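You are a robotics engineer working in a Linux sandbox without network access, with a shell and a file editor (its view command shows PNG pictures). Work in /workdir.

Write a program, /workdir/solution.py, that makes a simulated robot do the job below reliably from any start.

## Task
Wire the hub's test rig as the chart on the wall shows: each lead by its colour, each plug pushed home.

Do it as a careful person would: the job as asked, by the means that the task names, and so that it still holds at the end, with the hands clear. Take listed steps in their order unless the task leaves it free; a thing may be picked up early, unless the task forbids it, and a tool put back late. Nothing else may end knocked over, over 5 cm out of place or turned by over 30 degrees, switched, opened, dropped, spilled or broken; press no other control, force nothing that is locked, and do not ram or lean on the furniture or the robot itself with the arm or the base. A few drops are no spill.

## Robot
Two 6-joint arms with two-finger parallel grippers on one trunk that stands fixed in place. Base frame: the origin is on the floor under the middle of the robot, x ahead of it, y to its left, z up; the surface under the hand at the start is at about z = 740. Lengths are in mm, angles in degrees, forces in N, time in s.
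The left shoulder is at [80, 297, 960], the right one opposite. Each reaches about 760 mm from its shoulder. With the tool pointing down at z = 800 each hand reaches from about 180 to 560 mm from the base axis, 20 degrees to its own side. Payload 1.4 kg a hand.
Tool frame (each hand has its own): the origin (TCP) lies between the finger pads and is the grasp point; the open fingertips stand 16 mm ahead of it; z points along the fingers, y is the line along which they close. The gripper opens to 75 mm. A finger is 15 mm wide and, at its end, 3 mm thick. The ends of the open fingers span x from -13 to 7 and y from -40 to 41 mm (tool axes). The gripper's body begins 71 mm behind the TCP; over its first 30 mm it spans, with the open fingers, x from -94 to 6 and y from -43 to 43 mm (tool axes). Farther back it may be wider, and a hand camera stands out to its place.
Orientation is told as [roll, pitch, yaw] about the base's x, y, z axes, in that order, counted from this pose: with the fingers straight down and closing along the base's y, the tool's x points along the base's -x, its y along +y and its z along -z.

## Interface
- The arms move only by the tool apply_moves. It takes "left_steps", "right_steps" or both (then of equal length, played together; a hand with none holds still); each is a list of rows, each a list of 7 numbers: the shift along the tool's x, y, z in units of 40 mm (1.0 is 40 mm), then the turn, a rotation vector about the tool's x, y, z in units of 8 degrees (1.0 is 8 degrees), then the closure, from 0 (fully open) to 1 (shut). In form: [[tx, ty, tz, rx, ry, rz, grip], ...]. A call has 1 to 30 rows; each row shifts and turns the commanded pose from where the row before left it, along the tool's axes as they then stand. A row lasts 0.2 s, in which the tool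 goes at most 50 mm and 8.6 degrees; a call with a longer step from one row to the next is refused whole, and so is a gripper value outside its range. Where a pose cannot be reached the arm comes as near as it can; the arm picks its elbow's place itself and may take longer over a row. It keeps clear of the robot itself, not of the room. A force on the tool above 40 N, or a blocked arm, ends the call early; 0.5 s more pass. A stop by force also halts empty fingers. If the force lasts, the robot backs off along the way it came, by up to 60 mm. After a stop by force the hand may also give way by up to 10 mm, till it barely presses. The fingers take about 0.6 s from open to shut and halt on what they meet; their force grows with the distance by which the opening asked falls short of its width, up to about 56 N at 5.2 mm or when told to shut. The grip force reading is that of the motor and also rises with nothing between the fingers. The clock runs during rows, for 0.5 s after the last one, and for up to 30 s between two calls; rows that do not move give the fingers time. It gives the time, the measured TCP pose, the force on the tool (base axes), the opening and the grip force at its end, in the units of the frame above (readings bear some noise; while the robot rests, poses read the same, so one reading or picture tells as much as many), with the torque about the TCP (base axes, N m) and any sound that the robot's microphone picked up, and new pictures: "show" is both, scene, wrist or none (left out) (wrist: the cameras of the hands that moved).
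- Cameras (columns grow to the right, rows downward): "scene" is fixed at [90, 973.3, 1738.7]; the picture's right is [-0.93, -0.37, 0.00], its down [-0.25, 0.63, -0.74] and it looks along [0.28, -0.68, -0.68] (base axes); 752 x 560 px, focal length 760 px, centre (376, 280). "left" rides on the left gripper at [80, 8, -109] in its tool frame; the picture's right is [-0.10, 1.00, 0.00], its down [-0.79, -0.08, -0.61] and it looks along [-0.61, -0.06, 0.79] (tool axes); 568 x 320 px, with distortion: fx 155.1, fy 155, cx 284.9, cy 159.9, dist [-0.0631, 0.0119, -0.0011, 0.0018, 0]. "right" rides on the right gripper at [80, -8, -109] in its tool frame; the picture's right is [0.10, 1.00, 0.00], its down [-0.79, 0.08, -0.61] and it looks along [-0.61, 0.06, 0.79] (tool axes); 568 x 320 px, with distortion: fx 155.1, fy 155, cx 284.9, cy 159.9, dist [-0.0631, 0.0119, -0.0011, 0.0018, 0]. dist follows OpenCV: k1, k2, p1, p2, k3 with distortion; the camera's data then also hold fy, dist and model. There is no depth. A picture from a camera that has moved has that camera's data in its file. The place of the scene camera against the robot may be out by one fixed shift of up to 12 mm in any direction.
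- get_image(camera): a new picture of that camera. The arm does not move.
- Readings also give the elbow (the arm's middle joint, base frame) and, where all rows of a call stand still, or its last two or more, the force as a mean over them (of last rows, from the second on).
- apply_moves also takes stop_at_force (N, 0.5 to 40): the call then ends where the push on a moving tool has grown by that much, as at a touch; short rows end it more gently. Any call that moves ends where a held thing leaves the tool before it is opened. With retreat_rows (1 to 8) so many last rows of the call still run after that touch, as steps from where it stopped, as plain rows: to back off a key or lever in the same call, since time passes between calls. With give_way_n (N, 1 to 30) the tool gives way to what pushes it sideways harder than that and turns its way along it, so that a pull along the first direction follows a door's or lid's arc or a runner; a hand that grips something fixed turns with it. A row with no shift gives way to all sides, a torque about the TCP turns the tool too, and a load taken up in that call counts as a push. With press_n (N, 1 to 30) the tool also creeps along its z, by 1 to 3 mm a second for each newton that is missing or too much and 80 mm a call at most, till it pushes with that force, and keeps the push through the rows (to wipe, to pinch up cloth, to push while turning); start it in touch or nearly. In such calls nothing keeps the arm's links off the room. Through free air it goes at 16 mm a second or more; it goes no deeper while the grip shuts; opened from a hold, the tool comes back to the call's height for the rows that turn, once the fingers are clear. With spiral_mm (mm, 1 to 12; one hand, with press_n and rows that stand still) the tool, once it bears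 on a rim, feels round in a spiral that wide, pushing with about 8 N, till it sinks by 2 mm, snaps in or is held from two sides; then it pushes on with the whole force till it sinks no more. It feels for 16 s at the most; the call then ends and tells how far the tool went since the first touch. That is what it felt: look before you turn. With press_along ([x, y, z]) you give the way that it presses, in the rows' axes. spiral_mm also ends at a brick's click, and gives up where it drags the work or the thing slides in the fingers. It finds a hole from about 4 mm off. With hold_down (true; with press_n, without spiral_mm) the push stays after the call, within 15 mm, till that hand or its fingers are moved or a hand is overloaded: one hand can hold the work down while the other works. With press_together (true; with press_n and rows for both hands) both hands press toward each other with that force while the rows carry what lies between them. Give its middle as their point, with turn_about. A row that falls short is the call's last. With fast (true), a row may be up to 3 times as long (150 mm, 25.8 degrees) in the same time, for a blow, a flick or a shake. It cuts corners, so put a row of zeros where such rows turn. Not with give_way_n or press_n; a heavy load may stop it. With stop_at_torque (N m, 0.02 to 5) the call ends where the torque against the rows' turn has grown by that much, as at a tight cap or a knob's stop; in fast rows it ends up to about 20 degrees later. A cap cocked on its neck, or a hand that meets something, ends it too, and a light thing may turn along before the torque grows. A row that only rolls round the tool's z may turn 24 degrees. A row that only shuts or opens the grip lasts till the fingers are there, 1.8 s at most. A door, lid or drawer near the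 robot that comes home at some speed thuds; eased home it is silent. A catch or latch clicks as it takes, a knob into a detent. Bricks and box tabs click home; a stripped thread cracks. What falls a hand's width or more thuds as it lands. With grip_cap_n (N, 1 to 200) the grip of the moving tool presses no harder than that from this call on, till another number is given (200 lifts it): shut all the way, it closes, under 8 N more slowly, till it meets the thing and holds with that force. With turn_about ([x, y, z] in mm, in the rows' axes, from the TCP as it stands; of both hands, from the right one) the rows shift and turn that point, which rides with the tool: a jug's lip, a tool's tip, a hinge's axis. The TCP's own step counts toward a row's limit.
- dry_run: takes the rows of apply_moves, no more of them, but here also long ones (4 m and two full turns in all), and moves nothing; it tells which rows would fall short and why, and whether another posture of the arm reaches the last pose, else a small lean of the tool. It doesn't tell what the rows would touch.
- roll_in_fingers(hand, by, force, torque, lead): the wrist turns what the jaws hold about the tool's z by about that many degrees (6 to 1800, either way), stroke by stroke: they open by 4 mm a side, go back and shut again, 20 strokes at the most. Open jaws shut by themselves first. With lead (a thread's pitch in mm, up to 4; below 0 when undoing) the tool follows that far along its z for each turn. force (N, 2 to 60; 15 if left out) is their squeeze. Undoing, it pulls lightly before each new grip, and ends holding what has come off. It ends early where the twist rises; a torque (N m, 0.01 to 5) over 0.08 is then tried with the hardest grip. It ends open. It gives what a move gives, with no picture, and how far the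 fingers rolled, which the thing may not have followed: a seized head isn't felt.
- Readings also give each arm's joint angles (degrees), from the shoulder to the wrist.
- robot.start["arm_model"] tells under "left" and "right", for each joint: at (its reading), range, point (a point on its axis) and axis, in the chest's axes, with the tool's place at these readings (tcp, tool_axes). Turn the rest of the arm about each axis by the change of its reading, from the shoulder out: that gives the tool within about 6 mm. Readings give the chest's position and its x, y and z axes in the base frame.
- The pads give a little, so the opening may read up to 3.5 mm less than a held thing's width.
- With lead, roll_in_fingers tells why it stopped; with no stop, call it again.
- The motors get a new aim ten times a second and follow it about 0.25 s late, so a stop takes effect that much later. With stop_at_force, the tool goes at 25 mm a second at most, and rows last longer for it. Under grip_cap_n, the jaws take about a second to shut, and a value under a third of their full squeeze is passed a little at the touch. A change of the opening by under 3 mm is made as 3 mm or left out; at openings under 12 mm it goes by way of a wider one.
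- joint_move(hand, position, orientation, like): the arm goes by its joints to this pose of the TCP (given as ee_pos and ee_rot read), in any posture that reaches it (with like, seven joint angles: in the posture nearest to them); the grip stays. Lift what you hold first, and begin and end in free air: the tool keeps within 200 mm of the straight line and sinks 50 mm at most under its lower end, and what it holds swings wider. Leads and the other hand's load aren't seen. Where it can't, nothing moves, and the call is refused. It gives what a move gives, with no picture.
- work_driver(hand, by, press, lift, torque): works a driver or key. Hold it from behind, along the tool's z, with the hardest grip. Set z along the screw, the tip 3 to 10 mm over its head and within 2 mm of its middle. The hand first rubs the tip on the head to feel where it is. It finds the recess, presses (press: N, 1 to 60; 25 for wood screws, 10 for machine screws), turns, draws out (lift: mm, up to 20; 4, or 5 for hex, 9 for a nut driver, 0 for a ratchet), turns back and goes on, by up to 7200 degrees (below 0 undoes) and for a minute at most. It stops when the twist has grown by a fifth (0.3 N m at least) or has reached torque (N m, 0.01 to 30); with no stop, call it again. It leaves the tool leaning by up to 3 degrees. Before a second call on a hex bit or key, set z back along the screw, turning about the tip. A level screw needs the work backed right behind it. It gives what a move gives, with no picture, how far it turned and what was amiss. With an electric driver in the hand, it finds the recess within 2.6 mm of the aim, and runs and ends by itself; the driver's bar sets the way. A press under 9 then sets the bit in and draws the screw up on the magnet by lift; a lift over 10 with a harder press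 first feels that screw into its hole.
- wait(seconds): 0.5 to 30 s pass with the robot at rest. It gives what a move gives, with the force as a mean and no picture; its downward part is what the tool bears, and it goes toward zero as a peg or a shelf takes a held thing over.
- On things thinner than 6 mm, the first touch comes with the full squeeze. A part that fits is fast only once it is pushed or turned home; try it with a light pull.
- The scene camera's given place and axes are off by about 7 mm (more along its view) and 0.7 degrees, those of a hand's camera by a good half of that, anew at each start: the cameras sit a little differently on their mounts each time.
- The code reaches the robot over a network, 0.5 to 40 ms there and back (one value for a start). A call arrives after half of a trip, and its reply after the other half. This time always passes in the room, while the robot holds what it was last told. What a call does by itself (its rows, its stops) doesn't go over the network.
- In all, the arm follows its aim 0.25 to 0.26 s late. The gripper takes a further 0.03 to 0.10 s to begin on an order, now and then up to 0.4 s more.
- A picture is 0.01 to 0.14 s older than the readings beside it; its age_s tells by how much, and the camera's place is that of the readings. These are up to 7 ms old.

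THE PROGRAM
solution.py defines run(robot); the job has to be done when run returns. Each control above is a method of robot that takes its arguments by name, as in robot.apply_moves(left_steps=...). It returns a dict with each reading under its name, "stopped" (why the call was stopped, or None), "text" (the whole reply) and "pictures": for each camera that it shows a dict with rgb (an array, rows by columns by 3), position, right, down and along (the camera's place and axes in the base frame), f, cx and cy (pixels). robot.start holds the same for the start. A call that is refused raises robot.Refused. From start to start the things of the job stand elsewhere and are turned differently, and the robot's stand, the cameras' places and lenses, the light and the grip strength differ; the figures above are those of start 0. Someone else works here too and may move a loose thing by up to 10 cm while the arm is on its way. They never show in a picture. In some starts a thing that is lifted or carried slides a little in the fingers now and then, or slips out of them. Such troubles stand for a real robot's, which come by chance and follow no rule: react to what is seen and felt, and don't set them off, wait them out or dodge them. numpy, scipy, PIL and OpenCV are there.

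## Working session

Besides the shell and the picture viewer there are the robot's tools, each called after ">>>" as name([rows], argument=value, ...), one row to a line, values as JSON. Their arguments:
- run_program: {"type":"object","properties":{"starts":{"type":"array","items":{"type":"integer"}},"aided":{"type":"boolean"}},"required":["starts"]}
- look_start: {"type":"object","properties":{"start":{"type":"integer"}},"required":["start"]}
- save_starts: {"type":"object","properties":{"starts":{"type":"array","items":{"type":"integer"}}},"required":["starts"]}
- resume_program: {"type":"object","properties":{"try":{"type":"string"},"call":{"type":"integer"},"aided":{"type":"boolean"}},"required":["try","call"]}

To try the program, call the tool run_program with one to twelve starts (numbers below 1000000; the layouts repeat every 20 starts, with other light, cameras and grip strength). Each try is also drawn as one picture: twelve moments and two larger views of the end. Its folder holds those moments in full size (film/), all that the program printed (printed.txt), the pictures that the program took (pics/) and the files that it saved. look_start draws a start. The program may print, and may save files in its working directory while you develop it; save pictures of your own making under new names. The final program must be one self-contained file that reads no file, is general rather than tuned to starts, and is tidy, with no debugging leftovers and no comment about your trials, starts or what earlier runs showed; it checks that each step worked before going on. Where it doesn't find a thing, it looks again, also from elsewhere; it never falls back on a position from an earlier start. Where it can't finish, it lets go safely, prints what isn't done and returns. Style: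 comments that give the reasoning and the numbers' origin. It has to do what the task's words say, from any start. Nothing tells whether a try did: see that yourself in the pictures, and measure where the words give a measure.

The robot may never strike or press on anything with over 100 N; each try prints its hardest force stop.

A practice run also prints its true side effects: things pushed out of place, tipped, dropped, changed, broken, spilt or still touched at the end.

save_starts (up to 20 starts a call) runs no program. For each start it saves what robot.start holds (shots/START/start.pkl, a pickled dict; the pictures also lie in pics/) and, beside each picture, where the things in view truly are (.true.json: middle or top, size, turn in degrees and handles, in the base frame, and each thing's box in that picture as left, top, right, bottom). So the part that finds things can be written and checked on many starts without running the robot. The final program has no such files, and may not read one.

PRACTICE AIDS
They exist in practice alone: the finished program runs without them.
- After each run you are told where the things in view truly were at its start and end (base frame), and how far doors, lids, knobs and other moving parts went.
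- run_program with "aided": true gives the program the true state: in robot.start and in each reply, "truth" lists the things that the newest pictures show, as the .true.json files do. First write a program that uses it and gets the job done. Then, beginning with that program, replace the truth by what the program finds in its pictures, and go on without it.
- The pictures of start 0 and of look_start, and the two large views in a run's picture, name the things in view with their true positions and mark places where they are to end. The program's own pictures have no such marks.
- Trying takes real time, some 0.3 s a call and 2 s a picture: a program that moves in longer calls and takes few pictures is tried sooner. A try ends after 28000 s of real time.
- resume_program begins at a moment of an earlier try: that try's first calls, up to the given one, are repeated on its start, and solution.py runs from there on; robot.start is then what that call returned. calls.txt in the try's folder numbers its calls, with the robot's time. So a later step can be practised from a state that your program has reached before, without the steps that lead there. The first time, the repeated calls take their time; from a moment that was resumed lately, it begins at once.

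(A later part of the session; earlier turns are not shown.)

```bash
cd /workdir && sed -n 270,508p src/60_job.py
```

```text
        self.bights = {}
        self.tried = []             # points where the fingers have come down without getting a plug's body
        self.on_top = []            # places where a plug was laid from above, so no cord lies over it
        self.staged = []            # places where a plug was laid to be taken again
        self.failures = Counter()   # by socket: plugs that did not go home
        self.shifted = Counter()    # by pair of leads: how often the second was moved to make room for the first
        self.on_side = Counter()    # by socket: how often its plug was found lying on its side
        self.firm = set()           # sockets whose plugs were pressed again, and left alone since

    # --- planning

    def hanging(self, colour, planned=False):
        """The bights of the other leads that are plugged in, and if `planned` of all that come before this one."""
        before = list(LEADS)[:list(LEADS).index(colour)] if planned else []
        maps = [bights for other, bights in self.bights.items()
                if other in before or other != colour and self.seated.intersection(self.chart[other])]
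        return np.array(maps + [np.full_like(self.bights[colour], -99)])

    def taken_room(self, colour, planned=False):
        return self.hanging(colour, planned).max(0)

    def hanging_cords(self, colour):
        """A map of where the other leads' cords should hang; they keep within about 12 mm of their bights' edges."""
        return ramp(np.abs(self.hanging(colour)).min(0), 14, 5)

    def best_grasp(self, hand, loose, direct, lifting=False):
        """The grasp that promises most. A plug under seated cords is better drawn out by its own than lifted."""
        clutter, own = loose.bench.clutter([loose]), loose.bench.whole(loose.colour)
        room, cords = self.taken_room(loose.colour), self.hanging_cords(loose.colour)
        free = any(apart(loose.place, place) < 35 for place in self.on_top)
        holds = [(behind(loose.place, -BODY), BODY)] + [(place, -38 - 6 * k) for k, place in enumerate(loose.cord)][1::2]
        options = []
        for (point, station), lean, reverse in itertools.product(holds, (LEAN, 25, 10, -5), (False, True)):
            grasp = Grasp(loose, point, station, lean, reverse)
            if abs((point[2] + 180 * reverse + 180) % 360 - 180) > 100:
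                continue
            beside = grasp.width / 2 + np.arange(2.0, 8)
            fingers = grid(range(-10, 8), np.r_[beside, -beside])
            cost = 0 if grasp.direct and direct else 0.9 + abs(lean - (20 if station == BODY else 12)) / 200
            cost += 4 * mean_at(clutter, point, fingers)[0]
            cost += 1.5 * mean_at(clutter, point, grid(range(-45, -10, 2), range(-16, 17, 2)))[0]
            cost += 1.2 * sum(apart(point, there) < 8 for there in self.tried)
            if lifting:   # the nearer to the cord's middle, the better the lead hangs
                cost += 1.3 + station / 150
            elif station != BODY:
                cost += 0.6 - station / 300
            if station != BODY:
                cost -= 0.5 * mean_at(own, point, grid([-4, 0, 4], [0]))[0]
            if not free:
                cost += 1.8 * ramp(mean_at(room, point, [(-10, 0)])[0], -6, 10) + 0.6 * mean_at(cords, point, fingers)[0]
            grasp.cost = cost
            options.append(grasp)
        for grasp in sorted(options, key=lambda option: option.cost):
            goal = grasp.tool(grasp.place)
            if hand.reaches(goal, shift(z=25) @ goal) and is_clear(goal, grasp.width + 12, self.seated):
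                return grasp
        return None

    def choose_grasp(self, loose, direct):
        """A hand and its best grasp, or None. If that is a poor one, more of the cord is looked at first."""
        first = self.hand_for(loose.socket, loose.place)
        for again in (False, True):
            for hand in (first, self.left if first is self.right else self.right):
                grasp = self.best_grasp(hand, loose, direct)
                if grasp:
                    break
            if again or grasp and grasp.cost < 1.5:
                return grasp and (hand, grasp)
            self.follow_cords(first, [loose])

    def follow_cords(self, hand, plugs):
        """Look at where the map of these plugs' cords ends, and trace them further."""
        end = behind(np.mean([loose.cord[-1] for loose in plugs], 0) * [1, 1, len(plugs) == 1], 30 * len(plugs))
        plugs[0].bench.add(self.hover(hand, max(end[0], -250), end[1], (0,), 'search'))
        for loose in plugs:
            loose.cord = trace(loose.bench.whole(loose.colour), loose.place)

    def staging_costs(self, hand, loose):
        """Places for a plug that is to go in next, with their costs: free, turned to the rig and towards its socket."""
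        here, mouth = loose.place, mouth_of(loose.socket)
        stride = 70 if hand.reaches(mouth @ grasp_of(loose.plug)) else 130   # else the other hand has to get it
        wanted = here[1] + np.clip(mouth[1, 3] - here[1], -stride, stride)
        places = grid(range(-65, -205, -15), wanted + np.arange(-96, 97, 12),
                      {np.clip(here[2], -most, most) for most in (20, 55, 85, 180)})
        costs = np.abs(places - [-85, wanted, 0]) @ [1 / 200, 1 / 150, 1 / 60]
        costs += 0.4 * ramp(intrusion(self.taken_room(loose.colour), loose.plug, places), -5, 15)
        costs += 1.5 * mean_at(self.hanging_cords(loose.colour), places, grid(range(-70, 9, 3), (-10, 0, 10)))
        costs += 0.4 * sum(np.hypot(*(places - there)[:, :2].T) < 30 for there in self.tried + self.staged)
        return places, costs + self.crowding(loose.bench.clutter([loose]), loose, places)

    def waiting_costs(self, loose, both):
        """Places for a plug that has to wait out of the way; with `both`, there must be room for its mate beside it."""
        places = grid(range(-50, -222, -7), loose.place[1] + np.arange(-112, 113, 7), [np.clip(loose.place[2], -35, 35)])
        room, plugs = self.taken_room(loose.colour, True), [loose, loose.mate] if both else [loose]
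        clutter = loose.bench.clutter(plugs)
        costs = np.abs(places - loose.place) @ [1 / 400, 1 / 200, 0]
        for plug in plugs:
            its = places + [0, 33 * np.sign(plug.place[1] - loose.place[1]), 0]
            costs += np.maximum(intrusion(room, plug.plug, its) + 6, 0) / 8
            costs += self.crowding(clutter, plug, its, cord=4, uncrossed=plug is loose)
        if loose.mate and not both:   # or the two might end on either side of a bight
            costs += 1.5 * ramp(np.abs(places[:, 1] - loose.mate.place[1]), 55, 110)
        return places, costs

    def drawing_costs(self, grasp):
        """Places to which a plug can be drawn along its cord, with their costs: best out from under all others."""
        loose, ways = grasp.loose, grid(range(20, 170, 10), range(-45, 46, 15))
        angles = np.arctan2(*(grasp.point - grasp.place)[1::-1]) + np.radians(ways[:, 1])
        places = grasp.place + ways[:, :1] * np.c_[np.cos(angles), np.sin(angles), 0 * angles]
        costs = np.abs(ways) @ [1 / 250, 1 / 90]
        costs += np.maximum(intrusion(self.taken_room(loose.colour, True), loose.plug, places) + 10, 0) / 20
        costs += 2 * ramp(self.active.rig[0, 3] + places[:, 0], 320, 270)   # nearer the robot, no hand can take it
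        return places, costs + self.crowding(loose.bench.clutter([loose]), loose, places, cord=0) / 2

    def landing_costs(self, grasp, plugs):
        """Places for the held lead's plug when the lead is laid down as it lay, with their costs for both plugs."""
        loose = grasp.loose
        middle = np.mean([mouth_of(name)[1, 3] for name in self.chart[loose.colour]])
        skew = np.degrees(np.angle(sum(np.exp(1j * np.radians(plug.place[2])) for plug in plugs)))
        places = grid(range(-70, -215, -10), middle + np.arange(-160, 161, 8), grasp.place[2] - skew * np.array([1, 0.5, 0]))
        room, clutter, costs = self.taken_room(loose.colour, True), loose.bench.clutter(plugs), 0
        for plug in plugs:
            its = moved(plug.place, grasp.place, places)
            costs += np.abs(its - [-110, middle, 0]) @ [1 / 300, 1 / 400, 1 / 200]
            costs += np.clip(intrusion(room, plug.plug, its) + 15, 0, 40) / 30
            costs += self.crowding(clutter, plug, its, cord=1, uncrossed=False)
        return places, costs

    @staticmethod
    def crowding(clutter, loose, places, cord=1.5, uncrossed=True):
        """The cost of lying on other leads, beyond the plug's mate (which would twist the cord) or off the bench."""
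        costs = 4 * mean_at(clutter, places, grid(range(-36, 9, 2), range(-18, 19, 2)))
        costs += cord * mean_at(clutter, places, grid(range(-100, -36, 3), range(-8, 9, 2)))
        if loose.mate and uncrossed:
            mate = loose.mate.place[1]
            costs += 1.5 * ramp((places[:, 1] - mate) * np.sign(loose.place[1] - mate), 26, 10)
        return costs + 99 * (np.abs(places[:, 1] + 353) > 378)   # the bench reaches from y = 46 to -752

    def best_place(self, hand, grasp, places, costs, roll, haste):
        """The cheapest place that the hand reaches, and the tool's pose there. `haste` is what a direct grasp is worth."""
        best, least = None, 50
        for k in np.argsort(costs):
            if costs[k] > least:
                break
            direct = lying_at(grasp.loose.plug, *places[k]) @ grasp_of(plug_for(grasp.loose.socket))
            cost = costs[k] + haste * (not any(each.reaches(direct) for each in (self.left, self.right)))
            for lean in range(int(grasp.lean), -6, -15) if cost < least else []:
                goal = grasp.tool(places[k], lean, roll)
                if hand.reaches(goal, shift(z=22) @ goal) and is_clear(goal, 28, self.seated):
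                    best, least = (places[k], goal), cost
                    break
        return best

    # --- doing

    def close_on(self, hand, grasp):
        """Come down and shut the fingers. Returns whether they hold what they were meant to."""
        loose, goal, by_body = grasp.loose, grasp.tool(grasp.place), grasp.station == BODY
        self.use(hand)
        if not by_body:   # only fingers that bear on the bench get below a cord's middle
            view = hand.take(shift(z=-2) @ goal, grasp.width + 12, grasp.height + loose.raised + 2, 4.2)
        elif (loose.askew or grasp.direct and self.failures[loose.socket] % 2) and hand.reaches(grasp.askew()):
            view = hand.take(goal, grasp.width + 9, grasp.height + 2, 4, grasp.askew())
        else:
            view = hand.take(goal, grasp.width + 12, grasp.height + loose.raised, 5)
        # The width between the fingers tells the plug's kind better than the pictures do. A cord reads under 4 mm.
        felt = [(socket, plug) for socket in [loose.socket] + self.empty_sockets(loose.colour)
                for plug in postures(socket) if by_body and view and hand.holds(plug)]
        log('shut', view is not None, hand.gap(), view and view.tool[2, 3] - goal[2, 3])   #DBG
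        if felt:
            loose.socket, loose.plug = felt[0]
            grasp.held = held_at(view, shift(*view.dragged) @ lying_at(loose.plug, *loose.place))
            grasp.direct &= view.tool[2, 3] - goal[2, 3] < 2.2 and loose.plug is plug_for(loose.socket)
            return True
        self.tried.append(grasp.point)
        if by_body and view and hand.gap() < 3:
            self.phantoms.append(loose.place)
        if by_body or not view or hand.gap() > 4:
            hand.let_go(max(grasp.width, hand.gap()))
            return False
        return True

    def pick_up(self, loose, direct):
        """Take hold of a plug and slide it out from under other leads. Returns the hand and its grasp, or None."""
        loose.examine()
        hand, grasp = self.choose_grasp(loose, direct) or (None, None)
        if not grasp:
            log('NO GRASP')   #DBG
            self.phantoms.append(loose.place)
            return None
        log('GRASP', hand.side, (grasp.station, grasp.lean, grasp.reverse), grasp.cost, 'askew' * loose.askew)   #DBG
        if not self.close_on(hand, grasp):
            return None
        place = behind(loose.place, self.overlap(loose) if grasp.station == BODY else 0)
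        place = place if hand.reaches(shift(8) @ grasp.tool(place)) else loose.place
        front = max(behind(place, -10)[0], grasp.point[0] + place[0] - loose.place[0])
        hand.move(shift(min(0, -46 - front), 0, 6) @ grasp.tool(place), step=20)   # seated plugs reach to x = -38
        return hand, grasp

    def overlap(self, loose):
        """How far a plug has to slide back before it is lifted, lest its front take another cord along."""
        cords = self.hanging_cords(loose.colour)
        if mean_at(cords, loose.place, grid(range(-52, -30, 3), (-10, 10)))[0] > 0.4:   # the fingers would catch one
            return 0
        front = grid(range(-8, 14, 2), range(-14, 15, 2))
        lying, hanging = (mean_at(each, loose.place, front)[0] for each in (loose.bench.clutter([loose]), cords))
        return 22 if lying > 0.08 or hanging > 0.4 else 0

    def set_aside(self, hand, grasp, places, costs, lifted=False, haste=0.7):
        """Lay the held plug down in the best of these places; one that lay on its side is rolled over."""
        loose, rolls, room = grasp.loose, (0,), self.taken_room(grasp.loose.colour)
        if grasp.station == BODY and loose.plug is not plug_for(loose.socket):
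            self.on_side[loose.socket] += 1
            roll = ROLL * (-1) ** self.on_side[loose.socket]   # which way the cord lets it lie flat is not known
            if self.on_side[loose.socket] > 1 and self.seated.intersection(self.chart[loose.colour]):
                roll, lifted = self.wring(hand, grasp), True
            rolls = (roll, 0.7 * roll, -roll, 0)
        elif grasp.station != BODY and (grasp.station < -62 or intrusion(room, loose.plug, grasp.place)[0] > 5):
            (places, costs), haste = self.drawing_costs(grasp), 0.2
        found = next(filter(None, (self.best_place(hand, grasp, places, costs, roll, haste) for roll in rolls)), None)
        place, goal = found or (grasp.place, grasp.tool(grasp.place))
        # Sliding keeps the lead flat and draws it out from under others, but the fingers must not meet any.
        way = np.linspace(grasp.point, np.r_[carry(goal, [0, 0, 16])[:2], grasp.point[2]], 12)
        low = not lifted and View.sample(room, on_map(way, grid([0], [-9, 9]))).max() < 0
        log('ASIDE', place, low, found is not None)   #DBG
        hand.lay_down(goal, low)
        self.staged.append(place)
        self.on_top += [] if low or grasp.station != BODY else [place]
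        self.expected[loose.colour] = [place] + ([loose.mate.place] if loose.mate else [])

    def wring(self, hand, grasp):
        """Draw the held plug sideways from its seated mate till the cord is taut, and roll it there. Returns the roll.

        That undoes a twist which has set in the cord; slack, the cord would only stand up in a loop.
        """
        colour, side = grasp.loose.colour, 1 if hand is self.left else -1
        (mate,) = self.seated.intersection(self.chart[colour])
        end = mouth_of(mate)[1, 3] + side * (cord_length(self.chart[colour]) + 30)   # the soft arm pulls with some 2 N there
        way = [(-140, (end + grasp.place[1]) / 2, 40, 30), (-90, end - side * 50, 85, 30), (-80, end, 90, 10)]
```

```bash
cd /workdir && cat src/30_arm.py
```

```text
# ------------------------------------------------------------------ the arms

JOINTS = [0, 1, 3, 4, 5, 6]   # of the seven angles that are told, the third is a dummy

# A finger's cross sections in the tool frame, measured from its outline in the
# hand cameras: z, x of its far edge, x of its near edge, thickness at each.
FINGER = [(16, -7.2, 6.2, 2.5, 3.1), (-13, -27.3, 7.6, 4.0, 7.4), (-35, -40.1, 7.6, 8.0, 16.5),
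          (-71, -94.0, 7.6, 10.0, 30.0)]


def finger_pieces(gap, sections=3):
    """Both fingers as convex pieces of eight corners each."""
    pieces = []
    for side in (1, -1):
        rings = [[(far, side * (gap / 2 + 0.7), z), (near, side * (gap / 2 + 0.7), z),
                  (near, side * (gap / 2 + thick), z), (far, side * (gap / 2 + thin), z)]
                 for z, far, near, thin, thick in FINGER[:sections]]
        pieces += [np.array(a + b) for a, b in zip(rings, rings[1:])]
    return pieces


def finger_outline(view, gap, mount):
    """Points on the fingers' outline (tool frame) and its outward direction in the picture."""
    points, outward = [], []
    for piece in finger_pieces(gap):
        pixels = view.project(piece, mount)
        hull = cv2.convexHull(pixels.astype(np.float32), returnPoints=False)[:, 0]
        for a, b in zip(hull, np.roll(hull, -1)):
            if piece[a, 2] != piece[b, 2] or piece[a, 2] == FINGER[0][0]:   # no cut between two pieces
                along = pixels[b] - pixels[a]
                count = max(1, int(np.linalg.norm(along) / 3))
                points += [piece[a] + (piece[b] - piece[a]) * (k + 0.5) / count for k in range(count)]
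                outward += [np.array([along[1], -along[0]]) / np.linalg.norm(along)] * count
    return np.array(points), np.array(outward)


class Chain:
    """An arm's kinematics as the motors see it, in the base frame."""

    def __init__(self, start, side):
        model = start["arm_model"][side]
        chest = pose(np.array(start["chest axes"], float).T, start["chest position"])
        self.zero = np.array(model["at"])[JOINTS]
        self.limits = np.array(model["range"])[JOINTS]
        self.points = carry(chest, np.array(model["point"])[JOINTS])
        axes = np.array(model["axis"])[JOINTS] @ chest[:3, :3].T
        self.axes = axes / np.linalg.norm(axes, axis=1, keepdims=True)
        self.tool = chest @ pose(Rotation.from_matrix(np.array(model["tool_axes"]).T).as_matrix(), model["tcp"])

    def links(self, q):
        """The tool's pose, each joint's axis and a point on that."""
        T, axes, points = np.eye(4), [], []
        for axis, point, angle in zip(self.axes, self.points, q - self.zero):
            axes.append(T[:3, :3] @ axis)
            points.append(carry(T, point))
            R = turn(axis * angle)
            T = T @ pose(R, point - R @ point)
        return T @ self.tool, np.array(axes), np.array(points)

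    def forward(self, q):
        """The tool's pose, and its Jacobian in mm and degrees for each degree."""
        T, axes, points = self.links(q)
        return T, np.vstack([np.radians(np.cross(axes, T[:3, 3] - points)).T, axes.T])

    def solve(self, goal, q):
        """Joint angles near q that put the tool at goal, or None."""
        q = np.array(q, float)
        for _ in range(40):
            T, J = self.forward(q)
            error = np.r_[goal[:3, 3] - T[:3, 3], turn_of(goal[:3, :3] @ T[:3, :3].T)]
            if np.abs(error).max() < 0.01:
                return q
            step = np.linalg.lstsq(J, error, rcond=None)[0]
            q += step / max(1, np.abs(step).max() / 15)
        return None


class Arm:
    """One arm with its hand camera. Poses going in and out are true poses in the rig frame.

    The motors' readings are off by some degrees, so a Kalman filter keeps
    estimating 18 numbers from each picture of the rig: the joints' offsets,
    the camera's seat on the hand and the rig's place before the robot.
    """

    # How far a joint's command must lead it before it moves (measured on slow sweeps).
    LAG = np.array([0.3, 0.85, 0.45, 0.7, 0.4, 0.4])
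    # The joints are springs: 80 and, in the wrist, 10 N m to the radian (from force readings against their lag).
    STIFFNESS = np.array([80e3, 80e3, 80e3, 10e3, 10e3, 10e3])
    WRIST_PITCH = np.eye(6)[3]

    def __init__(self, robot, side, finder, rig):
        self.robot, self.side, self.finder = robot, side, finder
        self.chain = Chain(robot.start, side)
        self.reading = robot.start
        self.command = self.told()
        self.opening = 75.0
        self.heard = ""
        self.rows = []
        self.bound_for = self.angles()
        self.seat = inverse(self.told()) @ View(robot.start["pictures"][side]).told
        self.rig = rig
        self.state = np.zeros(18)
        self.doubt = np.diag(np.r_[1, 1, 1, 3, 1, 4, 4, 4, 4, 0.4, 0.4, 0.4, 15, 15, 8, 0.3, 0.3, 1] ** 2)
        self.last_look = self.angles()

    # --- where the hand is

    def told(self):
        return pose(euler(*self.reading[self.side + "_ee_rot"]) @ FINGERS_DOWN, self.reading[self.side + "_ee_pos"])

    def angles(self):
        """The motors' angles; the pose is told more finely than they are."""
        coarse = np.array(self.reading[self.side + "_joint angles"])[JOINTS]
        fine = self.chain.solve(self.told(), coarse)
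        return coarse if fine is None else fine

    def tool(self, q=None, state=None):
        q = self.angles() if q is None else q
        state = self.state if state is None else state
        return inverse(self.rig @ nudge(state[12:])) @ self.chain.forward(q + state[:6])[0]

    def mount(self, state=None):
        return self.seat @ nudge((self.state if state is None else state)[6:12])

    def rig_pose(self):
        return self.rig @ nudge(self.state[12:])

    def angles_for(self, goal, near=None):
        near = self.chain.zero * [0, 1, 1, 1, 1, 0] if near is None else near
        q = self.chain.solve(self.rig_pose() @ goal, near + self.state[:6])
        return None if q is None else q - self.state[:6]

    def reaches(self, *goals):
        """Whether the arm takes all these poses with room to spare: in its joints, from its stand and over the boxes."""
        for goal in goals:
            # Dry runs show the stand to bar the camera within 190 and the fingers within 230 mm.
            places = carry(self.rig_pose() @ goal, [self.seat[:3, 3], (0, 0, 0)])
            if np.any((places[:, 0] < (203, 240)) & (places[:, 2] < 880)):
                return False
            q = self.angles_for(goal)
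            if q is None or np.any(q < self.chain.limits[:, 0] + [5, 5, 30, 5, 5, 5]):   # nor with a straight elbow
                return False
            if np.any(q > self.chain.limits[:, 1] - 5):
                return False
            _, axes, points = self.chain.links(q + self.state[:6])
            x, _, z = carry(inverse(self.rig_pose()), points[4] - 75 * axes[4])   # the motor that juts from the wrist
            if x > -20 and z < 104:   # it is 25 mm in radius, and the tallest boxes reach to 79
                return False
        return True

    def rates(self, q, point):
        """How a point of the tool moves with each joint, in mm to the degree."""
        here = carry(self.tool(q), point)
        return np.transpose([(carry(self.tool(q + 0.01 * e), point) - here) / 0.01 for e in np.eye(6)])

    def lead(self, q, point, force):
        """How far each joint's command must lead it to press with this force at a point of the tool."""
        return np.degrees(np.degrees(self.rates(q, point).T @ np.array(force, float)) / self.STIFFNESS)

    def gap(self):
        return self.reading[self.side + "_opening"]

    def force(self):
        return np.array(self.reading.get(self.side + "_mean force", self.reading[self.side + "_wrist_force"]))

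    def look(self, tag=''):
        """End the moves, take a picture and learn from it. Its `fixed` tells whether the rig was seen."""
        self.go()
        view = View(self.robot.get_image(camera=self.side)["pictures"][self.side])
        q = self.angles()
        # Play and sag in the joints change with every move, the more the longer it is.
        wander = 0.1 + 0.008 * np.minimum(np.abs(q - self.last_look), 30)
        self.doubt[:6, :6] += np.diag(wander ** 2)
        self.last_look = q
        for _ in range(2):
            guess = self.tool(q) @ self.mount()
            H = np.transpose([nudge_of(inverse(guess) @ self.tool(q, x) @ self.mount(x)) / 0.01
                              for x in self.state + 0.01 * np.eye(18)])
            expected = H @ self.doubt @ H.T
            view.T = guess
            information = self.finder.locate(view, expected)
            view.fixed = information is not None
            if not view.fixed:
                break
            correction = nudge_of(inverse(guess) @ view.T)
            linear = np.abs(correction[3:]).max() < 1   # a longer step has to be taken again from where it ends
            self.learn(H, correction, information if linear else np.zeros((6, 6)))
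            if linear:
                break
        view.tool = view.T @ inverse(self.mount())
        view.gap = self.gap()
        note(self, view, tag)   #DBG
        return view

    def learn(self, H, correction, information):
        """Kalman update: a fit with this information has moved H @ state by `correction`."""
        expected = H @ self.doubt @ H.T
        gain = self.doubt @ H.T @ np.linalg.inv(expected)
        self.state = self.state + gain @ correction
        doubt = self.doubt - gain @ (expected - np.linalg.inv(np.linalg.inv(expected) + information)) @ gain.T
        self.doubt = (doubt + doubt.T) / 2

    def find_fingers(self, groups):
        """Learn the camera's seat from the fingers' outline. Each group holds views with one opening.

        The fingers are darker than nearly all that passes behind them, so the
        brightest value of each pixel leaves them alone on a light ground.
        """
        view = groups[0][0]
        images = [blur(np.max([v.grey for v in group], 0), 0.7) for group in groups]
        gaps = [group[0].gap for group in groups]
        H = np.eye(18)[6:12]
        whiten = np.linalg.inv(np.linalg.cholesky(H @ self.doubt @ H.T))
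        start = self.mount()

        def contrast(offset):
            total = 0.0
            for image, (points, outward) in zip(images, outlines):
                pixels = view.project(points, start @ nudge(offset))[None]
                total += (view.sample(image, pixels + 1.5 * outward) - view.sample(image, pixels - 1.5 * outward)).sum()
            return total

        outlines = [finger_outline(view, gap, start) for gap in gaps]
        grid = np.arange(-12.0, 12.1, 1.5)
        x = max((np.array([a, b, c, 0, 0, 0]) for a in grid for b in grid for c in (-7, 0, 7)), key=contrast)
        for reach in (4, 3, 2, 2):
            steps = np.arange(-reach, reach + 0.01, 0.25)
            edges = []
            for image, gap in zip(images, gaps):
                points, outward = finger_outline(view, gap, start @ nudge(x))
                pixels = view.project(points, start @ nudge(x))
                profile = view.sample(image, pixels[:, None] + outward[:, None] * steps[:, None])
                rise = np.gradient(cv2.GaussianBlur(profile, (9, 1), 2), axis=1)
                edges.append((points, outward, pixels + outward * steps[rise.argmax(1), None]))
            points, outward, pixels = (np.concatenate(part) for part in zip(*edges))

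            def misfit(x):
                return np.r_[((view.project(points, start @ nudge(x)) - pixels) * outward).sum(1) / 0.5, whiten @ x]

            fit = least_squares(misfit, x, loss="soft_l1")
            x = fit.x
        if np.median(np.abs(fit.fun[:-6])) > 1:
            return False
        self.learn(H, x, fit.jac[:-6].T @ fit.jac[:-6])
        return True

    # --- moving: rows are gathered, and played by go() or look()

    def send(self, posture, step=45.0):
        """Add rows, of at most `step` mm and 8 degrees, that take the motors' command to this posture."""
        goal = self.chain.forward(posture)[0]
        way, spin = goal[:3, 3] - self.command[:3, 3], turn_of(inverse(self.command) @ goal)
        count = int(max(1, np.ceil(np.linalg.norm(way) / step), np.ceil(np.linalg.norm(spin) / 8)))
        for k in range(count):
            axes = self.command[:3, :3] @ turn(spin * k / count)
            self.rows.append([*(axes.T @ way / count / 40), *(spin / count / 8), 1 - self.opening / 75])
        self.command = goal

    def pause(self, rows=1):
        self.rows += [[0.0] * 6 + [1 - self.opening / 75]] * rows

    def grip(self, opening):
        self.opening = opening
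        self.pause(2)

    def move(self, *goals, step=45.0, lag=LAG):
        """Go through these poses, leading each joint by its lag."""
        for goal in goals:
            q, aim = self.bound_for, self.angles_for(goal)
            if aim is None:
                continue
            aim = np.clip(aim, *(self.chain.limits + [4, -4]).T)
            if abs(aim[5] - q[5]) > 90:   # the shorter way round might run into the wrist's stop
                halfway = pose(self.tool((q + aim) / 2)[:3, :3], (self.tool(q)[:3, 3] + goal[:3, 3]) / 2)
                between = self.angles_for(halfway, (q + aim) / 2)
                self.send((q + aim) / 2 if between is None else between, step)
            self.send(aim + lag * np.clip((aim - q) / 0.3, -1, 1), step)
            self.bound_for = aim

    def travel(self, goal, height=32.0, step=45.0):
        """Go to a pose by way of a height that clears the plugs and their cords, unless it is close at hand."""
        ends = (self.tool(self.bound_for), goal)
        if np.abs(nudge_of(inverse(ends[0]) @ goal)).max() > 13:
            self.move(*[shift(z=height - T[2, 3]) @ T for T in ends if T[2, 3] < height - 8], step=step)
        self.move(goal, step=step)

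    def go(self, **options):
        """Play the rows. Returns whether all of them ran."""
        rows, self.rows = np.array(self.rows).tolist(), []
        whole = True
        while rows and whole:
            self.reading = self.robot.apply_moves(**{self.side + "_steps": rows[:30]}, **options)
            self.heard += self.reading.get("heard", "")
            rows = rows[30:]
            whole = not self.reading["stopped"] and "out of reach" not in self.reading["text"]
        if not whole:
            log("halt", self.side, odd(self.reading))   #DBG
            self.regain()
        self.bound_for = self.angles()
        return whole

    def regain(self):
        """After a halt the commanded pose is unknown; a joint move to where the tool stands sets it anew."""
        self.command = self.told()
        try:
            self.reading = self.robot.joint_move(hand=self.side, position=self.reading[self.side + "_ee_pos"],
                                                 orientation=self.reading[self.side + "_ee_rot"],
                                                 like=self.reading[self.side + "_joint angles"])
        except self.robot.Refused as refusal:
            print("The %s arm goes on from its measured pose: %s" % (self.side, refusal))

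    def commanded(self):
        q = self.chain.solve(self.command, self.angles())
        return self.angles() if q is None else q

    def held_back(self):
        """Whether something keeps the tool from its command; by itself it stays under 12 mm from it sideways."""
        return np.linalg.norm((self.command - self.told())[:2, 3]) > 22

    def strain(self):
        """How far the command leads the wrist's joints beyond their friction, as it must against a taut cord."""
        lead = self.commanded() - self.angles()
        return (lead - np.clip(lead, -self.LAG, self.LAG)) * [0, 0, 0, 1, 1, 1]
```

```bash
cd /workdir && cat src/40_plugs.py src/45_bench.py
```

```text
# ----------------------------------------------------------------- the plugs
# A plug's frame has its origin in the middle of the shoulder where the metal
# tip leaves the body, x towards the tip and z up as the plug lies.


class Plug:
    """One make of plug: body and tip as (length, width, height), and the cone that takes the cord."""

    def __init__(self, body, tip, cone, round_=False):
        self.body, self.tip, self.cone, self.round = body, tip, cone, round_
        length, wide, narrow = cone
        self.parts = [prism(0, tip[0], tip[1:], tip[1:], round_),
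                      prism(-body[0], 0, body[1:], body[1:], round_),
                      prism(-body[0] - length, -body[0], (narrow, narrow), (wide, wide), True)]


def prism(back, front, back_size, front_size, round_):
    """The faces of a box or cone along x, as quadrilaterals with their outward normals."""
    if round_:
        angles = np.arange(10) * np.pi / 5
        ring = 0.51 * np.c_[np.cos(angles), np.sin(angles)]
    else:
        ring = 0.5 * np.array([(1, 1), (-1, 1), (-1, -1), (1, -1)])
    n = len(ring)
    a, b = np.c_[np.full(n, back), ring * back_size], np.c_[np.full(n, front), ring * front_size]
    faces = [(a[k], a[(k + 1) % n], b[(k + 1) % n], b[k]) for k in range(n)]
    for k in range(n // 2 - 1):
        corners = [k, k + 1, n - 2 - k, n - 1 - k]
        faces += [b[corners], a[corners[::-1]]]
    faces = np.array(faces)
    normals = np.cross(faces[:, 2] - faces[:, 0], faces[:, 3] - faces[:, 1])
    return faces, normals / np.linalg.norm(normals, axis=1, keepdims=True)


PLUGS = {
    "wide": Plug((25.5, 15.6, 7.6), (7.7, 12, 4.5), (12, 7.5, 4.2)),
    "narrow": Plug((25.5, 12.2, 6.3), (4.8, 8.3, 2.6), (12, 6.3, 4.2)),
    "round": Plug((25.7, 9.6, 9.6), (8, 4.6, 4.6), (12, 7.5, 4.2), True),
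    "network": Plug((25.5, 13.7, 11.8), (10.4, 12.4, 7.2), (12, 7.5, 4.2)),
}
ON_SIDE = {kind: Plug(*[(length, height, width) for length, width, height in (plug.body, plug.tip)], plug.cone)
           for kind, plug in PLUGS.items() if not plug.round}


def edge_ramps(corners, pixels):
    """For polygons (..., corner, 2), clockwise on the screen: how much of each pixel lies within each edge."""
    along = np.roll(corners, -1, axis=-2) - corners
    inward = np.stack([along[..., 1], -along[..., 0]], -1) / (np.linalg.norm(along, axis=-1, keepdims=True) + 1e-9)
    depth = inward.astype(np.float32) @ pixels.T - (inward * corners).sum(-1, keepdims=True).astype(np.float32)
    return np.clip(depth + 0.5, 0, 1)


class Patch:
    """The part of a picture round a plug, and how well a pose of the plug explains it.

    The plug is drawn as layers whose colours are left free (so light and
    reflections need not be known); the best colours follow by least squares.
    """

    def __init__(self, view, plug, T, margin=6):
        self.view = view
        outline = view.project(carry(T, np.concatenate([faces.reshape(-1, 3) for faces, _ in plug.parts])))
        self.low = np.maximum(np.floor(outline.min(0)).astype(int) - margin, 0)
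        high = np.minimum(np.ceil(outline.max(0)).astype(int) + margin + 1, view.grey.shape[::-1])
        self.usable = bool(np.all(high - self.low > 2 * margin) and np.all(high - self.low < 200))
        if not self.usable:
            return
        self.shape = tuple((high - self.low)[::-1])
        self.pixels = np.stack(np.meshgrid(*map(np.arange, self.shape[::-1])), -1).reshape(-1, 2).astype(np.float32)
        self.image = blur(view.rgb[self.low[1]:high[1], self.low[0]:high[0]], 0.5).reshape(-1, 3)
        self.fingers = np.zeros(len(self.pixels), np.float32)
        for piece in finger_pieces(view.gap, 4):
            hull = cv2.convexHull(view.project(carry(view.tool, piece)).astype(np.float32), clockwise=True)[:, 0]
            self.fingers = np.maximum(self.fingers, edge_ramps(hull - self.low, self.pixels).min(0))
        cover = 1 - self.layers(plug, T)[:, :, -1]
        distance = cv2.distanceTransform((cover < 0.5).astype(np.uint8), cv2.DIST_L2, 3).ravel()
        hidden = cv2.dilate(self.fingers.reshape(self.shape), np.ones((3, 3))).ravel()
        self.used = np.flatnonzero((distance <= margin) & (hidden < 0.5))
        self.usable = len(self.used) > 100
        self.weight = np.ones(len(self.used), np.float32)
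        self.place = (self.pixels[self.used] - self.pixels[self.used].mean(0)) / 20 if self.usable else None

    def layers(self, plug, T):
        """Cover and shading of tip, body and cone, and what is left of the background."""
        eye = carry(inverse(T), self.view.T[:3, 3])
        free = np.ones(len(self.pixels), np.float32)
        drawn = np.zeros((3, 4, len(self.pixels)), np.float32)
        order = (0, 1, 2) if eye[0] > 0 else (2, 1, 0) if eye[0] < -plug.body[0] else (1, 0, 2)
        for k in order:
            faces, normals = plug.parts[k]
            facing = ((eye - faces[:, 0]) * normals).sum(1) > 0
            ramps = edge_ramps(self.view.project(carry(T, faces[facing])) - self.low, self.pixels)
            cover = np.maximum(ramps[:, 0] + ramps[:, 2] - 1, 0) * np.maximum(ramps[:, 1] + ramps[:, 3] - 1, 0)
            drawn[k] = np.c_[np.ones(facing.sum()), normals[facing]].T.astype(np.float32) @ cover * free
            free = np.maximum(free - drawn[k, 0], 0)
        stack = np.vstack([drawn[0, [0, 2]], drawn[1], drawn[2, [0, 2, 3]], free])
        return blur(np.ascontiguousarray(stack.T).reshape(*self.shape, -1), 0.85)

    def basis(self, plug, T):
        layers = self.layers(plug, T)
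        free = layers[:, :, -1]
        shade = [(free * blur(1 - free, sigma)).ravel()[self.used] for sigma in (2.0, 4.5)]   # its shadow
        layers = layers.reshape(len(self.pixels), -1)[self.used]
        return np.c_[layers, layers[:, -1:] * self.place, np.transpose(shade)]

    def explain(self, plug, T):
        """Fit the colours for this pose and weigh the pixels anew. Returns the weighted error."""
        basis, image = self.basis(plug, T), self.image[self.used]
        for _ in range(2):
            weighted = basis * self.weight[:, None]
            self.solver = np.linalg.inv(weighted.T @ weighted + 0.03 * np.eye(basis.shape[1])) @ weighted.T
            self.colours = self.solver @ (image * self.weight[:, None])
            error = image - basis @ self.colours
            # Hue is far steadier than brightness, so each mix of the colours counts by its own scatter.
            felt = error * self.weight[:, None]
            self.scatter = felt.T @ felt / (self.weight ** 2).sum() + np.eye(3)
            self.whiten = np.linalg.inv(np.linalg.cholesky(4 * self.scatter)).T.astype(np.float32)
            self.weight = 1 / np.sqrt(1 + ((error @ self.whiten) ** 2).sum(1) / 3)
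        self.weighted, self.model = weighted, basis @ self.colours
        return (error * self.weight[:, None] @ self.whiten).ravel()

    def change(self, plug, T):
        """How the drawing changes with another pose, beyond what other colours could do."""
        delta = (self.basis(plug, T) @ self.colours - self.model) * self.weight[:, None]
        return ((delta - self.weighted @ (self.solver @ delta)) @ self.whiten).ravel()


def fit_plug(views, plug, T, belief, rounds=8):
    """The pose near T that explains the views best, and its covariance; belief(T) adds whitened misfits."""
    steps = np.diag([0.2, 0.2, 0.2, 0.5, 0.5, 0.5])
    for k in range(rounds):
        if k % 3 == 0:
            patches = [p for p in (Patch(view, plug, T, 8 if k == 0 else 6) for view in views) if p.usable]
        misfit = np.concatenate([p.explain(plug, T) / 2 for p in patches] + [-belief(T)])
        J = np.transpose([np.concatenate([p.change(plug, T @ nudge(d)) / 2 for p in patches]
                                         + [belief(T @ nudge(d)) - belief(T)]) / d.sum() for d in steps])
        doubt = np.linalg.inv(J.T @ J)
        step = doubt @ J.T @ misfit
        T = T @ nudge(1.3 * step)
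        if np.abs(step / steps.diagonal()).max() < 0.1:
            break
    return T, doubt, patches


def near(guess, sigmas):
    return lambda T: nudge_of(inverse(guess) @ T) / np.array(sigmas, float)


def lying_at(plug, x, y, yaw):
    return pose(euler(yaw=yaw), (x, y, BENCH + plug.body[2] / 2))


def fit_lying(views, plug, place):
    """How much of the views a plug leaves unexplained that lies flat near this place, and its best place."""
    start = lying_at(plug, *place)
    T, _, patches = fit_plug(views, plug, start, near(start, (10, 10, 0.1, 0.3, 0.3, 10)), 12)
    return np.mean([np.linalg.slogdet(p.scatter)[1] for p in patches] or [99]), place_of(T)


def fit_free(views, plug, place):
    """A plug's pose when it need not lie flat: its place, how far its middle is raised, its roll and its pitch."""
    start = lying_at(plug, *place)
    T = fit_plug(views, plug, start, near(start, (10, 10, 8, 0.3 if plug.round else 25, 15, 10)), 12)[0]
    half = plug.body[0] / 2
    x, y, z = carry(T, [-half, 0, 0])
    return behind(np.array([x, y, heading(T)]), -half), z - start[2, 3], *turn_of(inverse(start) @ T)[:2]

# ------------------------------------------------- finding plugs on the bench

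MAP_X, MAP_Y = np.arange(-4.0, -300, -1), np.arange(50.0, -745, -1)   # the bench as a map, 1 mm to the pixel


def hand_mask(view):
    """Which pixels the hand hides: the fingers, and all beyond them up to the gripper's body."""
    mask = np.zeros(view.grey.shape, np.uint8)
    body = np.array([(x, y, z) for x in (-94, 8) for y in (-52, 52) for z in (-69, -90)], float)
    for piece in finger_pieces(view.gap, 4) + [body]:
        cv2.fillConvexPoly(mask, cv2.convexHull(view.project(carry(view.tool, piece)).astype(np.int32)), 1)
    return cv2.dilate(mask, np.ones((7, 7))).astype(np.float32)


def from_above(view):
    """A picture laid on the map, as the logarithm of each colour over the bench's own, and a weight for each pixel.

    Dividing by the bench takes out the light, the camera's colour cast and soft shadows.
    """
    X, Y = np.meshgrid(MAP_X, MAP_Y, indexing="ij")
    pixels = view.project(np.stack([X, Y, np.full_like(X, BENCH + 5)], -1))
    down, across = np.gradient(pixels, axis=0), np.gradient(pixels, axis=1)
    sharpness = np.abs(down[..., 0] * across[..., 1] - down[..., 1] * across[..., 0])
    seen = view.inside(pixels, 3) & (view.sample(hand_mask(view), pixels) < 0.1) & (sharpness > 0.05)
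    if seen.sum() < 2000:
        return np.zeros((*X.shape, 3), np.float32), np.zeros(X.shape, np.float32)
    image = np.log(view.sample(view.rgb, pixels) + 4)
    small, bench = image[::3, ::3], np.median(image[seen], 0)
    for shade, tint in ((0.5, 0.08), (0.2, 0.05), (0.1, 0.04)):
        off = small - bench
        plain = (seen[::3, ::3] & (np.abs(off.mean(2)) < shade) & (off.std(2) < tint)).astype(np.float32)[..., None]
        bench = (blur(small * plain, 5) + 0.01 * bench) / (blur(plain, 5)[..., None] + 0.01)
    edge = np.minimum(cv2.distanceTransform(seen.astype(np.uint8), cv2.DIST_L2, 3) / 15, 1)
    return image - cv2.resize(bench, X.shape[::-1]), (edge ** 2 * np.minimum(sharpness, 1.5) ** 3).astype(np.float32)


# The leads' colours as the map shows them (means over plug bodies).
COLOURS = {"orange": (0.21, -0.38, -1.27), "green": (-0.88, -0.08, -0.68), "red": (0.14, -1.0, -1.12),
           "purple": (-0.22, -0.70, 0.03), "blue": (-1.03, -0.44, 0.17)}


def ramp(value, none, full):
    return np.clip((value - none) / (full - none), 0, 1)


def colour_share(image, spread, colour):
    """For each pixel of a map, how much of it (0 to 1) a lead of this colour covers.

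    `spread` is how far the three colours lay apart in the pictures. A cord
    that only one of them shows there fades in the map, but stays clear in that.
    """
    image = blur(image, 0.8)
    light, blueness = image.mean(2), image[..., 2] - image[..., 0]
    if colour in COLOURS:
        tint, wanted = (np.exp(c) / np.exp(c).mean(-1, keepdims=True) - 1 for c in (image, np.array(COLOURS[colour])))
        along = tint @ wanted / np.linalg.norm(wanted)
        likeness = along / (np.linalg.norm(tint, axis=2) + 1e-6)
        return ramp(along / np.linalg.norm(wanted), 0.15, 0.75) * ramp(likeness, 0.94, 0.975)
    neutral = ramp(image.std(2), 0.13, 0.07)
    if colour == "black":
        return ramp(light, -0.45, -1.0) * neutral
    if colour == "white":   # brighter and a little warmer than the bench
        return ramp(light, -0.1, 0.15) * ramp(blueness, -0.01, -0.035) * neutral
    # Grey is as bright as the bench, and only 4 % bluer. So are the bench's edge and the rig's plate.
    neutral = cv2.erode(ramp(spread, 0.075, 0.05), np.ones((5, 5))) * (MAP_Y < 15) * (MAP_X[:, None] < -16)
    return ramp(blur(blueness, 1), 0.008, 0.032) * ramp(light, -0.9, -0.6) * neutral


# A "place" is how a thing lies on the bench: x, y and heading.

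def place_of(T):
    return np.array([T[0, 3], T[1, 3], heading(T)])


def behind(place, distance):
    angle = np.radians(place[2])
    return place - distance * np.array([np.cos(angle), np.sin(angle), 0])


def moved(place, before, after):
    """Where a place comes to if it is carried along with a thing that goes from `before` to each of `after`."""
    after = np.reshape(after, (-1, 3))
    spin = after[:, 2] - before[2]
    there = after[:, 0] + 1j * after[:, 1] + complex(*(place - before)[:2]) * np.exp(1j * np.radians(spin))
    return np.c_[there.real, there.imag, (place[2] + spin + 180) % 360 - 180]


def on_map(places, points):
    """For each place, the map's pixels of these points (x, y) of the thing."""
    x, y, angle = np.reshape(places, (-1, 3)).T[..., None]
    sin, cos = np.sin(np.radians(angle)), np.cos(np.radians(angle))
    along, across = np.transpose(points)
    return np.stack([MAP_Y[0] - y - sin * along - cos * across, MAP_X[0] - x - cos * along + sin * across], -1)


def mean_at(image, places, points):
    return View.sample(image, on_map(places, points)).mean(1)


def outline_score(share, plug, places):
    """How plug-like (1 at best) the map is at each place."""
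    length, half = plug.body[0], plug.body[1] / 2
    front, rear = np.linspace(-2, -length / 2, 4), np.linspace(-length / 2, 2 - length, 4)
    across, cone = np.linspace(-1, 1, 5), -length - np.arange(2, 18, 3)
    groups = [(grid(front, across * (half - 1.5)), True, 1.5), (grid(rear, across * (half - 1.5)), True, 1.5),
              (grid(cone, [-1, 1]), True, 1.5), (grid([4, 7, 10, 13], across * half), False, 1.5)]   # the metal tip
    for side in (1, -1):
        groups += [(grid(np.r_[front, rear], side * (half + np.array([4, 6]))), False, 0.7),
                   (grid(cone[1:4] - 1, side * np.array([6.5, 8])), False, 0.5)]
    return 1 - sum(weight * np.abs(coloured - mean_at(share, places, points)) for points, coloured, weight in groups) / 3


def spot_plugs(share, kinds):
    """Plug-like places on a map of one colour, best first, as (score, place)."""
    thick = blur(share, 4) * (MAP_X[:, None] > MAP_X[-25])
    peaks = np.argwhere((thick > 0.5) & (thick == cv2.dilate(thick, np.ones((9, 9)))))
    coarse = grid(np.arange(-10, 11, 2.5), np.arange(-10, 11, 2.5), np.arange(-180, 180, 10))
    coarse[:, :2] += 12.5 * np.c_[np.cos(np.radians(coarse[:, 2])), np.sin(np.radians(coarse[:, 2]))]
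    fine = grid(*[np.linspace(-1, 1, 7)] * 3) * [2, 2, 7]
    spots = []
    for i, j in sorted(peaks, key=lambda p: -thick[p[0], p[1]])[:30]:
        for kind in kinds:
            best = np.array([MAP_X[i], MAP_Y[j], 0])
            for offsets in (coarse, fine, fine / 2):
                scores = outline_score(share, PLUGS[kind], best + offsets)
                best = best + offsets[scores.argmax()]
            if behind(best, 45)[0] < -12:   # or its cord would run into the rig
                spots.append((scores.max(), best))
    kept = []
    for score, place in sorted(spots, key=lambda spot: -spot[0]):
        if all(apart(behind(place, 12.5), behind(other, 12.5)) > 10 for _, other in kept):
            kept.append((score, place))
    return kept


def apart(a, b):
    return np.hypot(a[0] - b[0], a[1] - b[1])


def trace(share, place):
    """The places of a plug's cord at 38, 44, 50... mm behind its shoulder, as far as the map shows it."""
    cord, bends = [behind(place, 38)], grid([0], [0], np.arange(-24, 25, 3))
    for k in range(26):
        shown = mean_at(share, cord[-1] + bends, grid([-5, -9, -13, -17], [0]))
        if k > 3 and shown.max() < 0.2:
            break
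        cord.append(behind(cord[-1] + bends[np.argmax(shown - np.abs(bends[:, 2]) / 120)], 6))
    return cord


class Bench:
    """Pictures blended into one map, each counting most where it is sharpest."""

    def __init__(self):
        self.total = np.zeros((len(MAP_X), len(MAP_Y), 4), np.float32)
        self.weight = np.zeros(self.total.shape[:2], np.float32)
        self.shares = {}

    def add(self, views):
        for view in views:
            image, weight = from_above(view)
            self.total += np.dstack([image, blur(image, 0.8).var(2)]) * weight[..., None]
            self.weight += weight
        self.shares = {}
        return self

    def share(self, colour):
        if colour not in self.shares:
            mean = self.total / (self.weight[..., None] + 1e-9)
            self.shares[colour] = colour_share(mean[..., :3], np.sqrt(mean[..., 3]), colour).astype(np.float32)
        return self.shares[colour]

    def whole(self, colour):
        """The share of one colour, with the gaps closed where other cords cross it."""
        others = np.max([self.share(other) for other in LEADS if other not in (colour, "grey")], 0)
        closed = cv2.morphologyEx(self.share(colour), cv2.MORPH_CLOSE, np.ones((13, 13)))
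        return np.maximum(self.share(colour), np.minimum(closed, 2 * cv2.dilate(others, np.ones((7, 7)))))

    def shows(self, places):
        return View.sample(self.weight, on_map(places, [(0, 0), (-40, 0)])).min() > 0.02

    def clutter(self, plugs):
        """How much of each pixel leads cover, but for these plugs and their cords; unseen ones count as a third."""
        others = {colour: self.share(colour).copy() for colour in LEADS}
        for loose in plugs:
            for colour, share in others.items():
                half = 10 if colour == loose.colour else loose.plug.body[1] / 2 + 1
                body = on_map(loose.place, [(10, half), (10, -half), (-27, -half), (-40, -3), (-40, 3), (-27, half)])
                cv2.fillPoly(share, np.round(body).astype(np.int32), 0)
                cord = np.round(on_map(loose.cord, [(0, 0)])).astype(np.int32)
                cv2.polylines(share, [cord], False, 0, 11 if colour == loose.colour else 3)
        return np.where(self.weight < 1e-3, np.float32(0.3), np.max(list(others.values()), 0))


def cord_length(sockets):
    """The length between the plugs of the cord that joins these two sockets, as measured on the maps."""
    return 358 if SOCKETS[sockets[0]][1] in ("wide", "narrow") else 314


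def bight(sockets):
    """A map of how far (mm) each point lies within the bight of a lead that is plugged into these two sockets.

    The cord starts 37 mm from the front and sinks 42 mm to the bench; the wider the span, the more pointed it lies.
    """
    left, right = (SOCKETS[name][0] for name in sockets)
    half, cord = (right - left) / 2, cord_length(sockets)
    across = (MAP_Y + left + half) / half
    across = np.abs(across) if left > 50 else np.maximum(-across, 0)   # the strip by the bench's end is of no use
    depth = 37 + 0.95 * np.sqrt(max((cord / 2) ** 2 - half ** 2 - 42 ** 2, 0)) * (1 - across ** np.clip(200 / half, 1.7, 4))
    inside = ((-MAP_X[:, None] < depth) & (across <= 1)).astype(np.uint8)
    return cv2.distanceTransform(inside, cv2.DIST_L2, 5) - cv2.distanceTransform(1 - inside, cv2.DIST_L2, 5)


def intrusion(bights, plug, places):
    """How far (mm) a plug at each place, or the fingers that take it, would reach into these bights."""
    beside = plug.body[1] / 2 + 12
    points = [(plug.tip[0], 0), (-13, beside), (-13, -beside), (-40, beside - 4), (-40, 4 - beside)]
    return View.sample(bights, on_map(places, points)).max(1)
```

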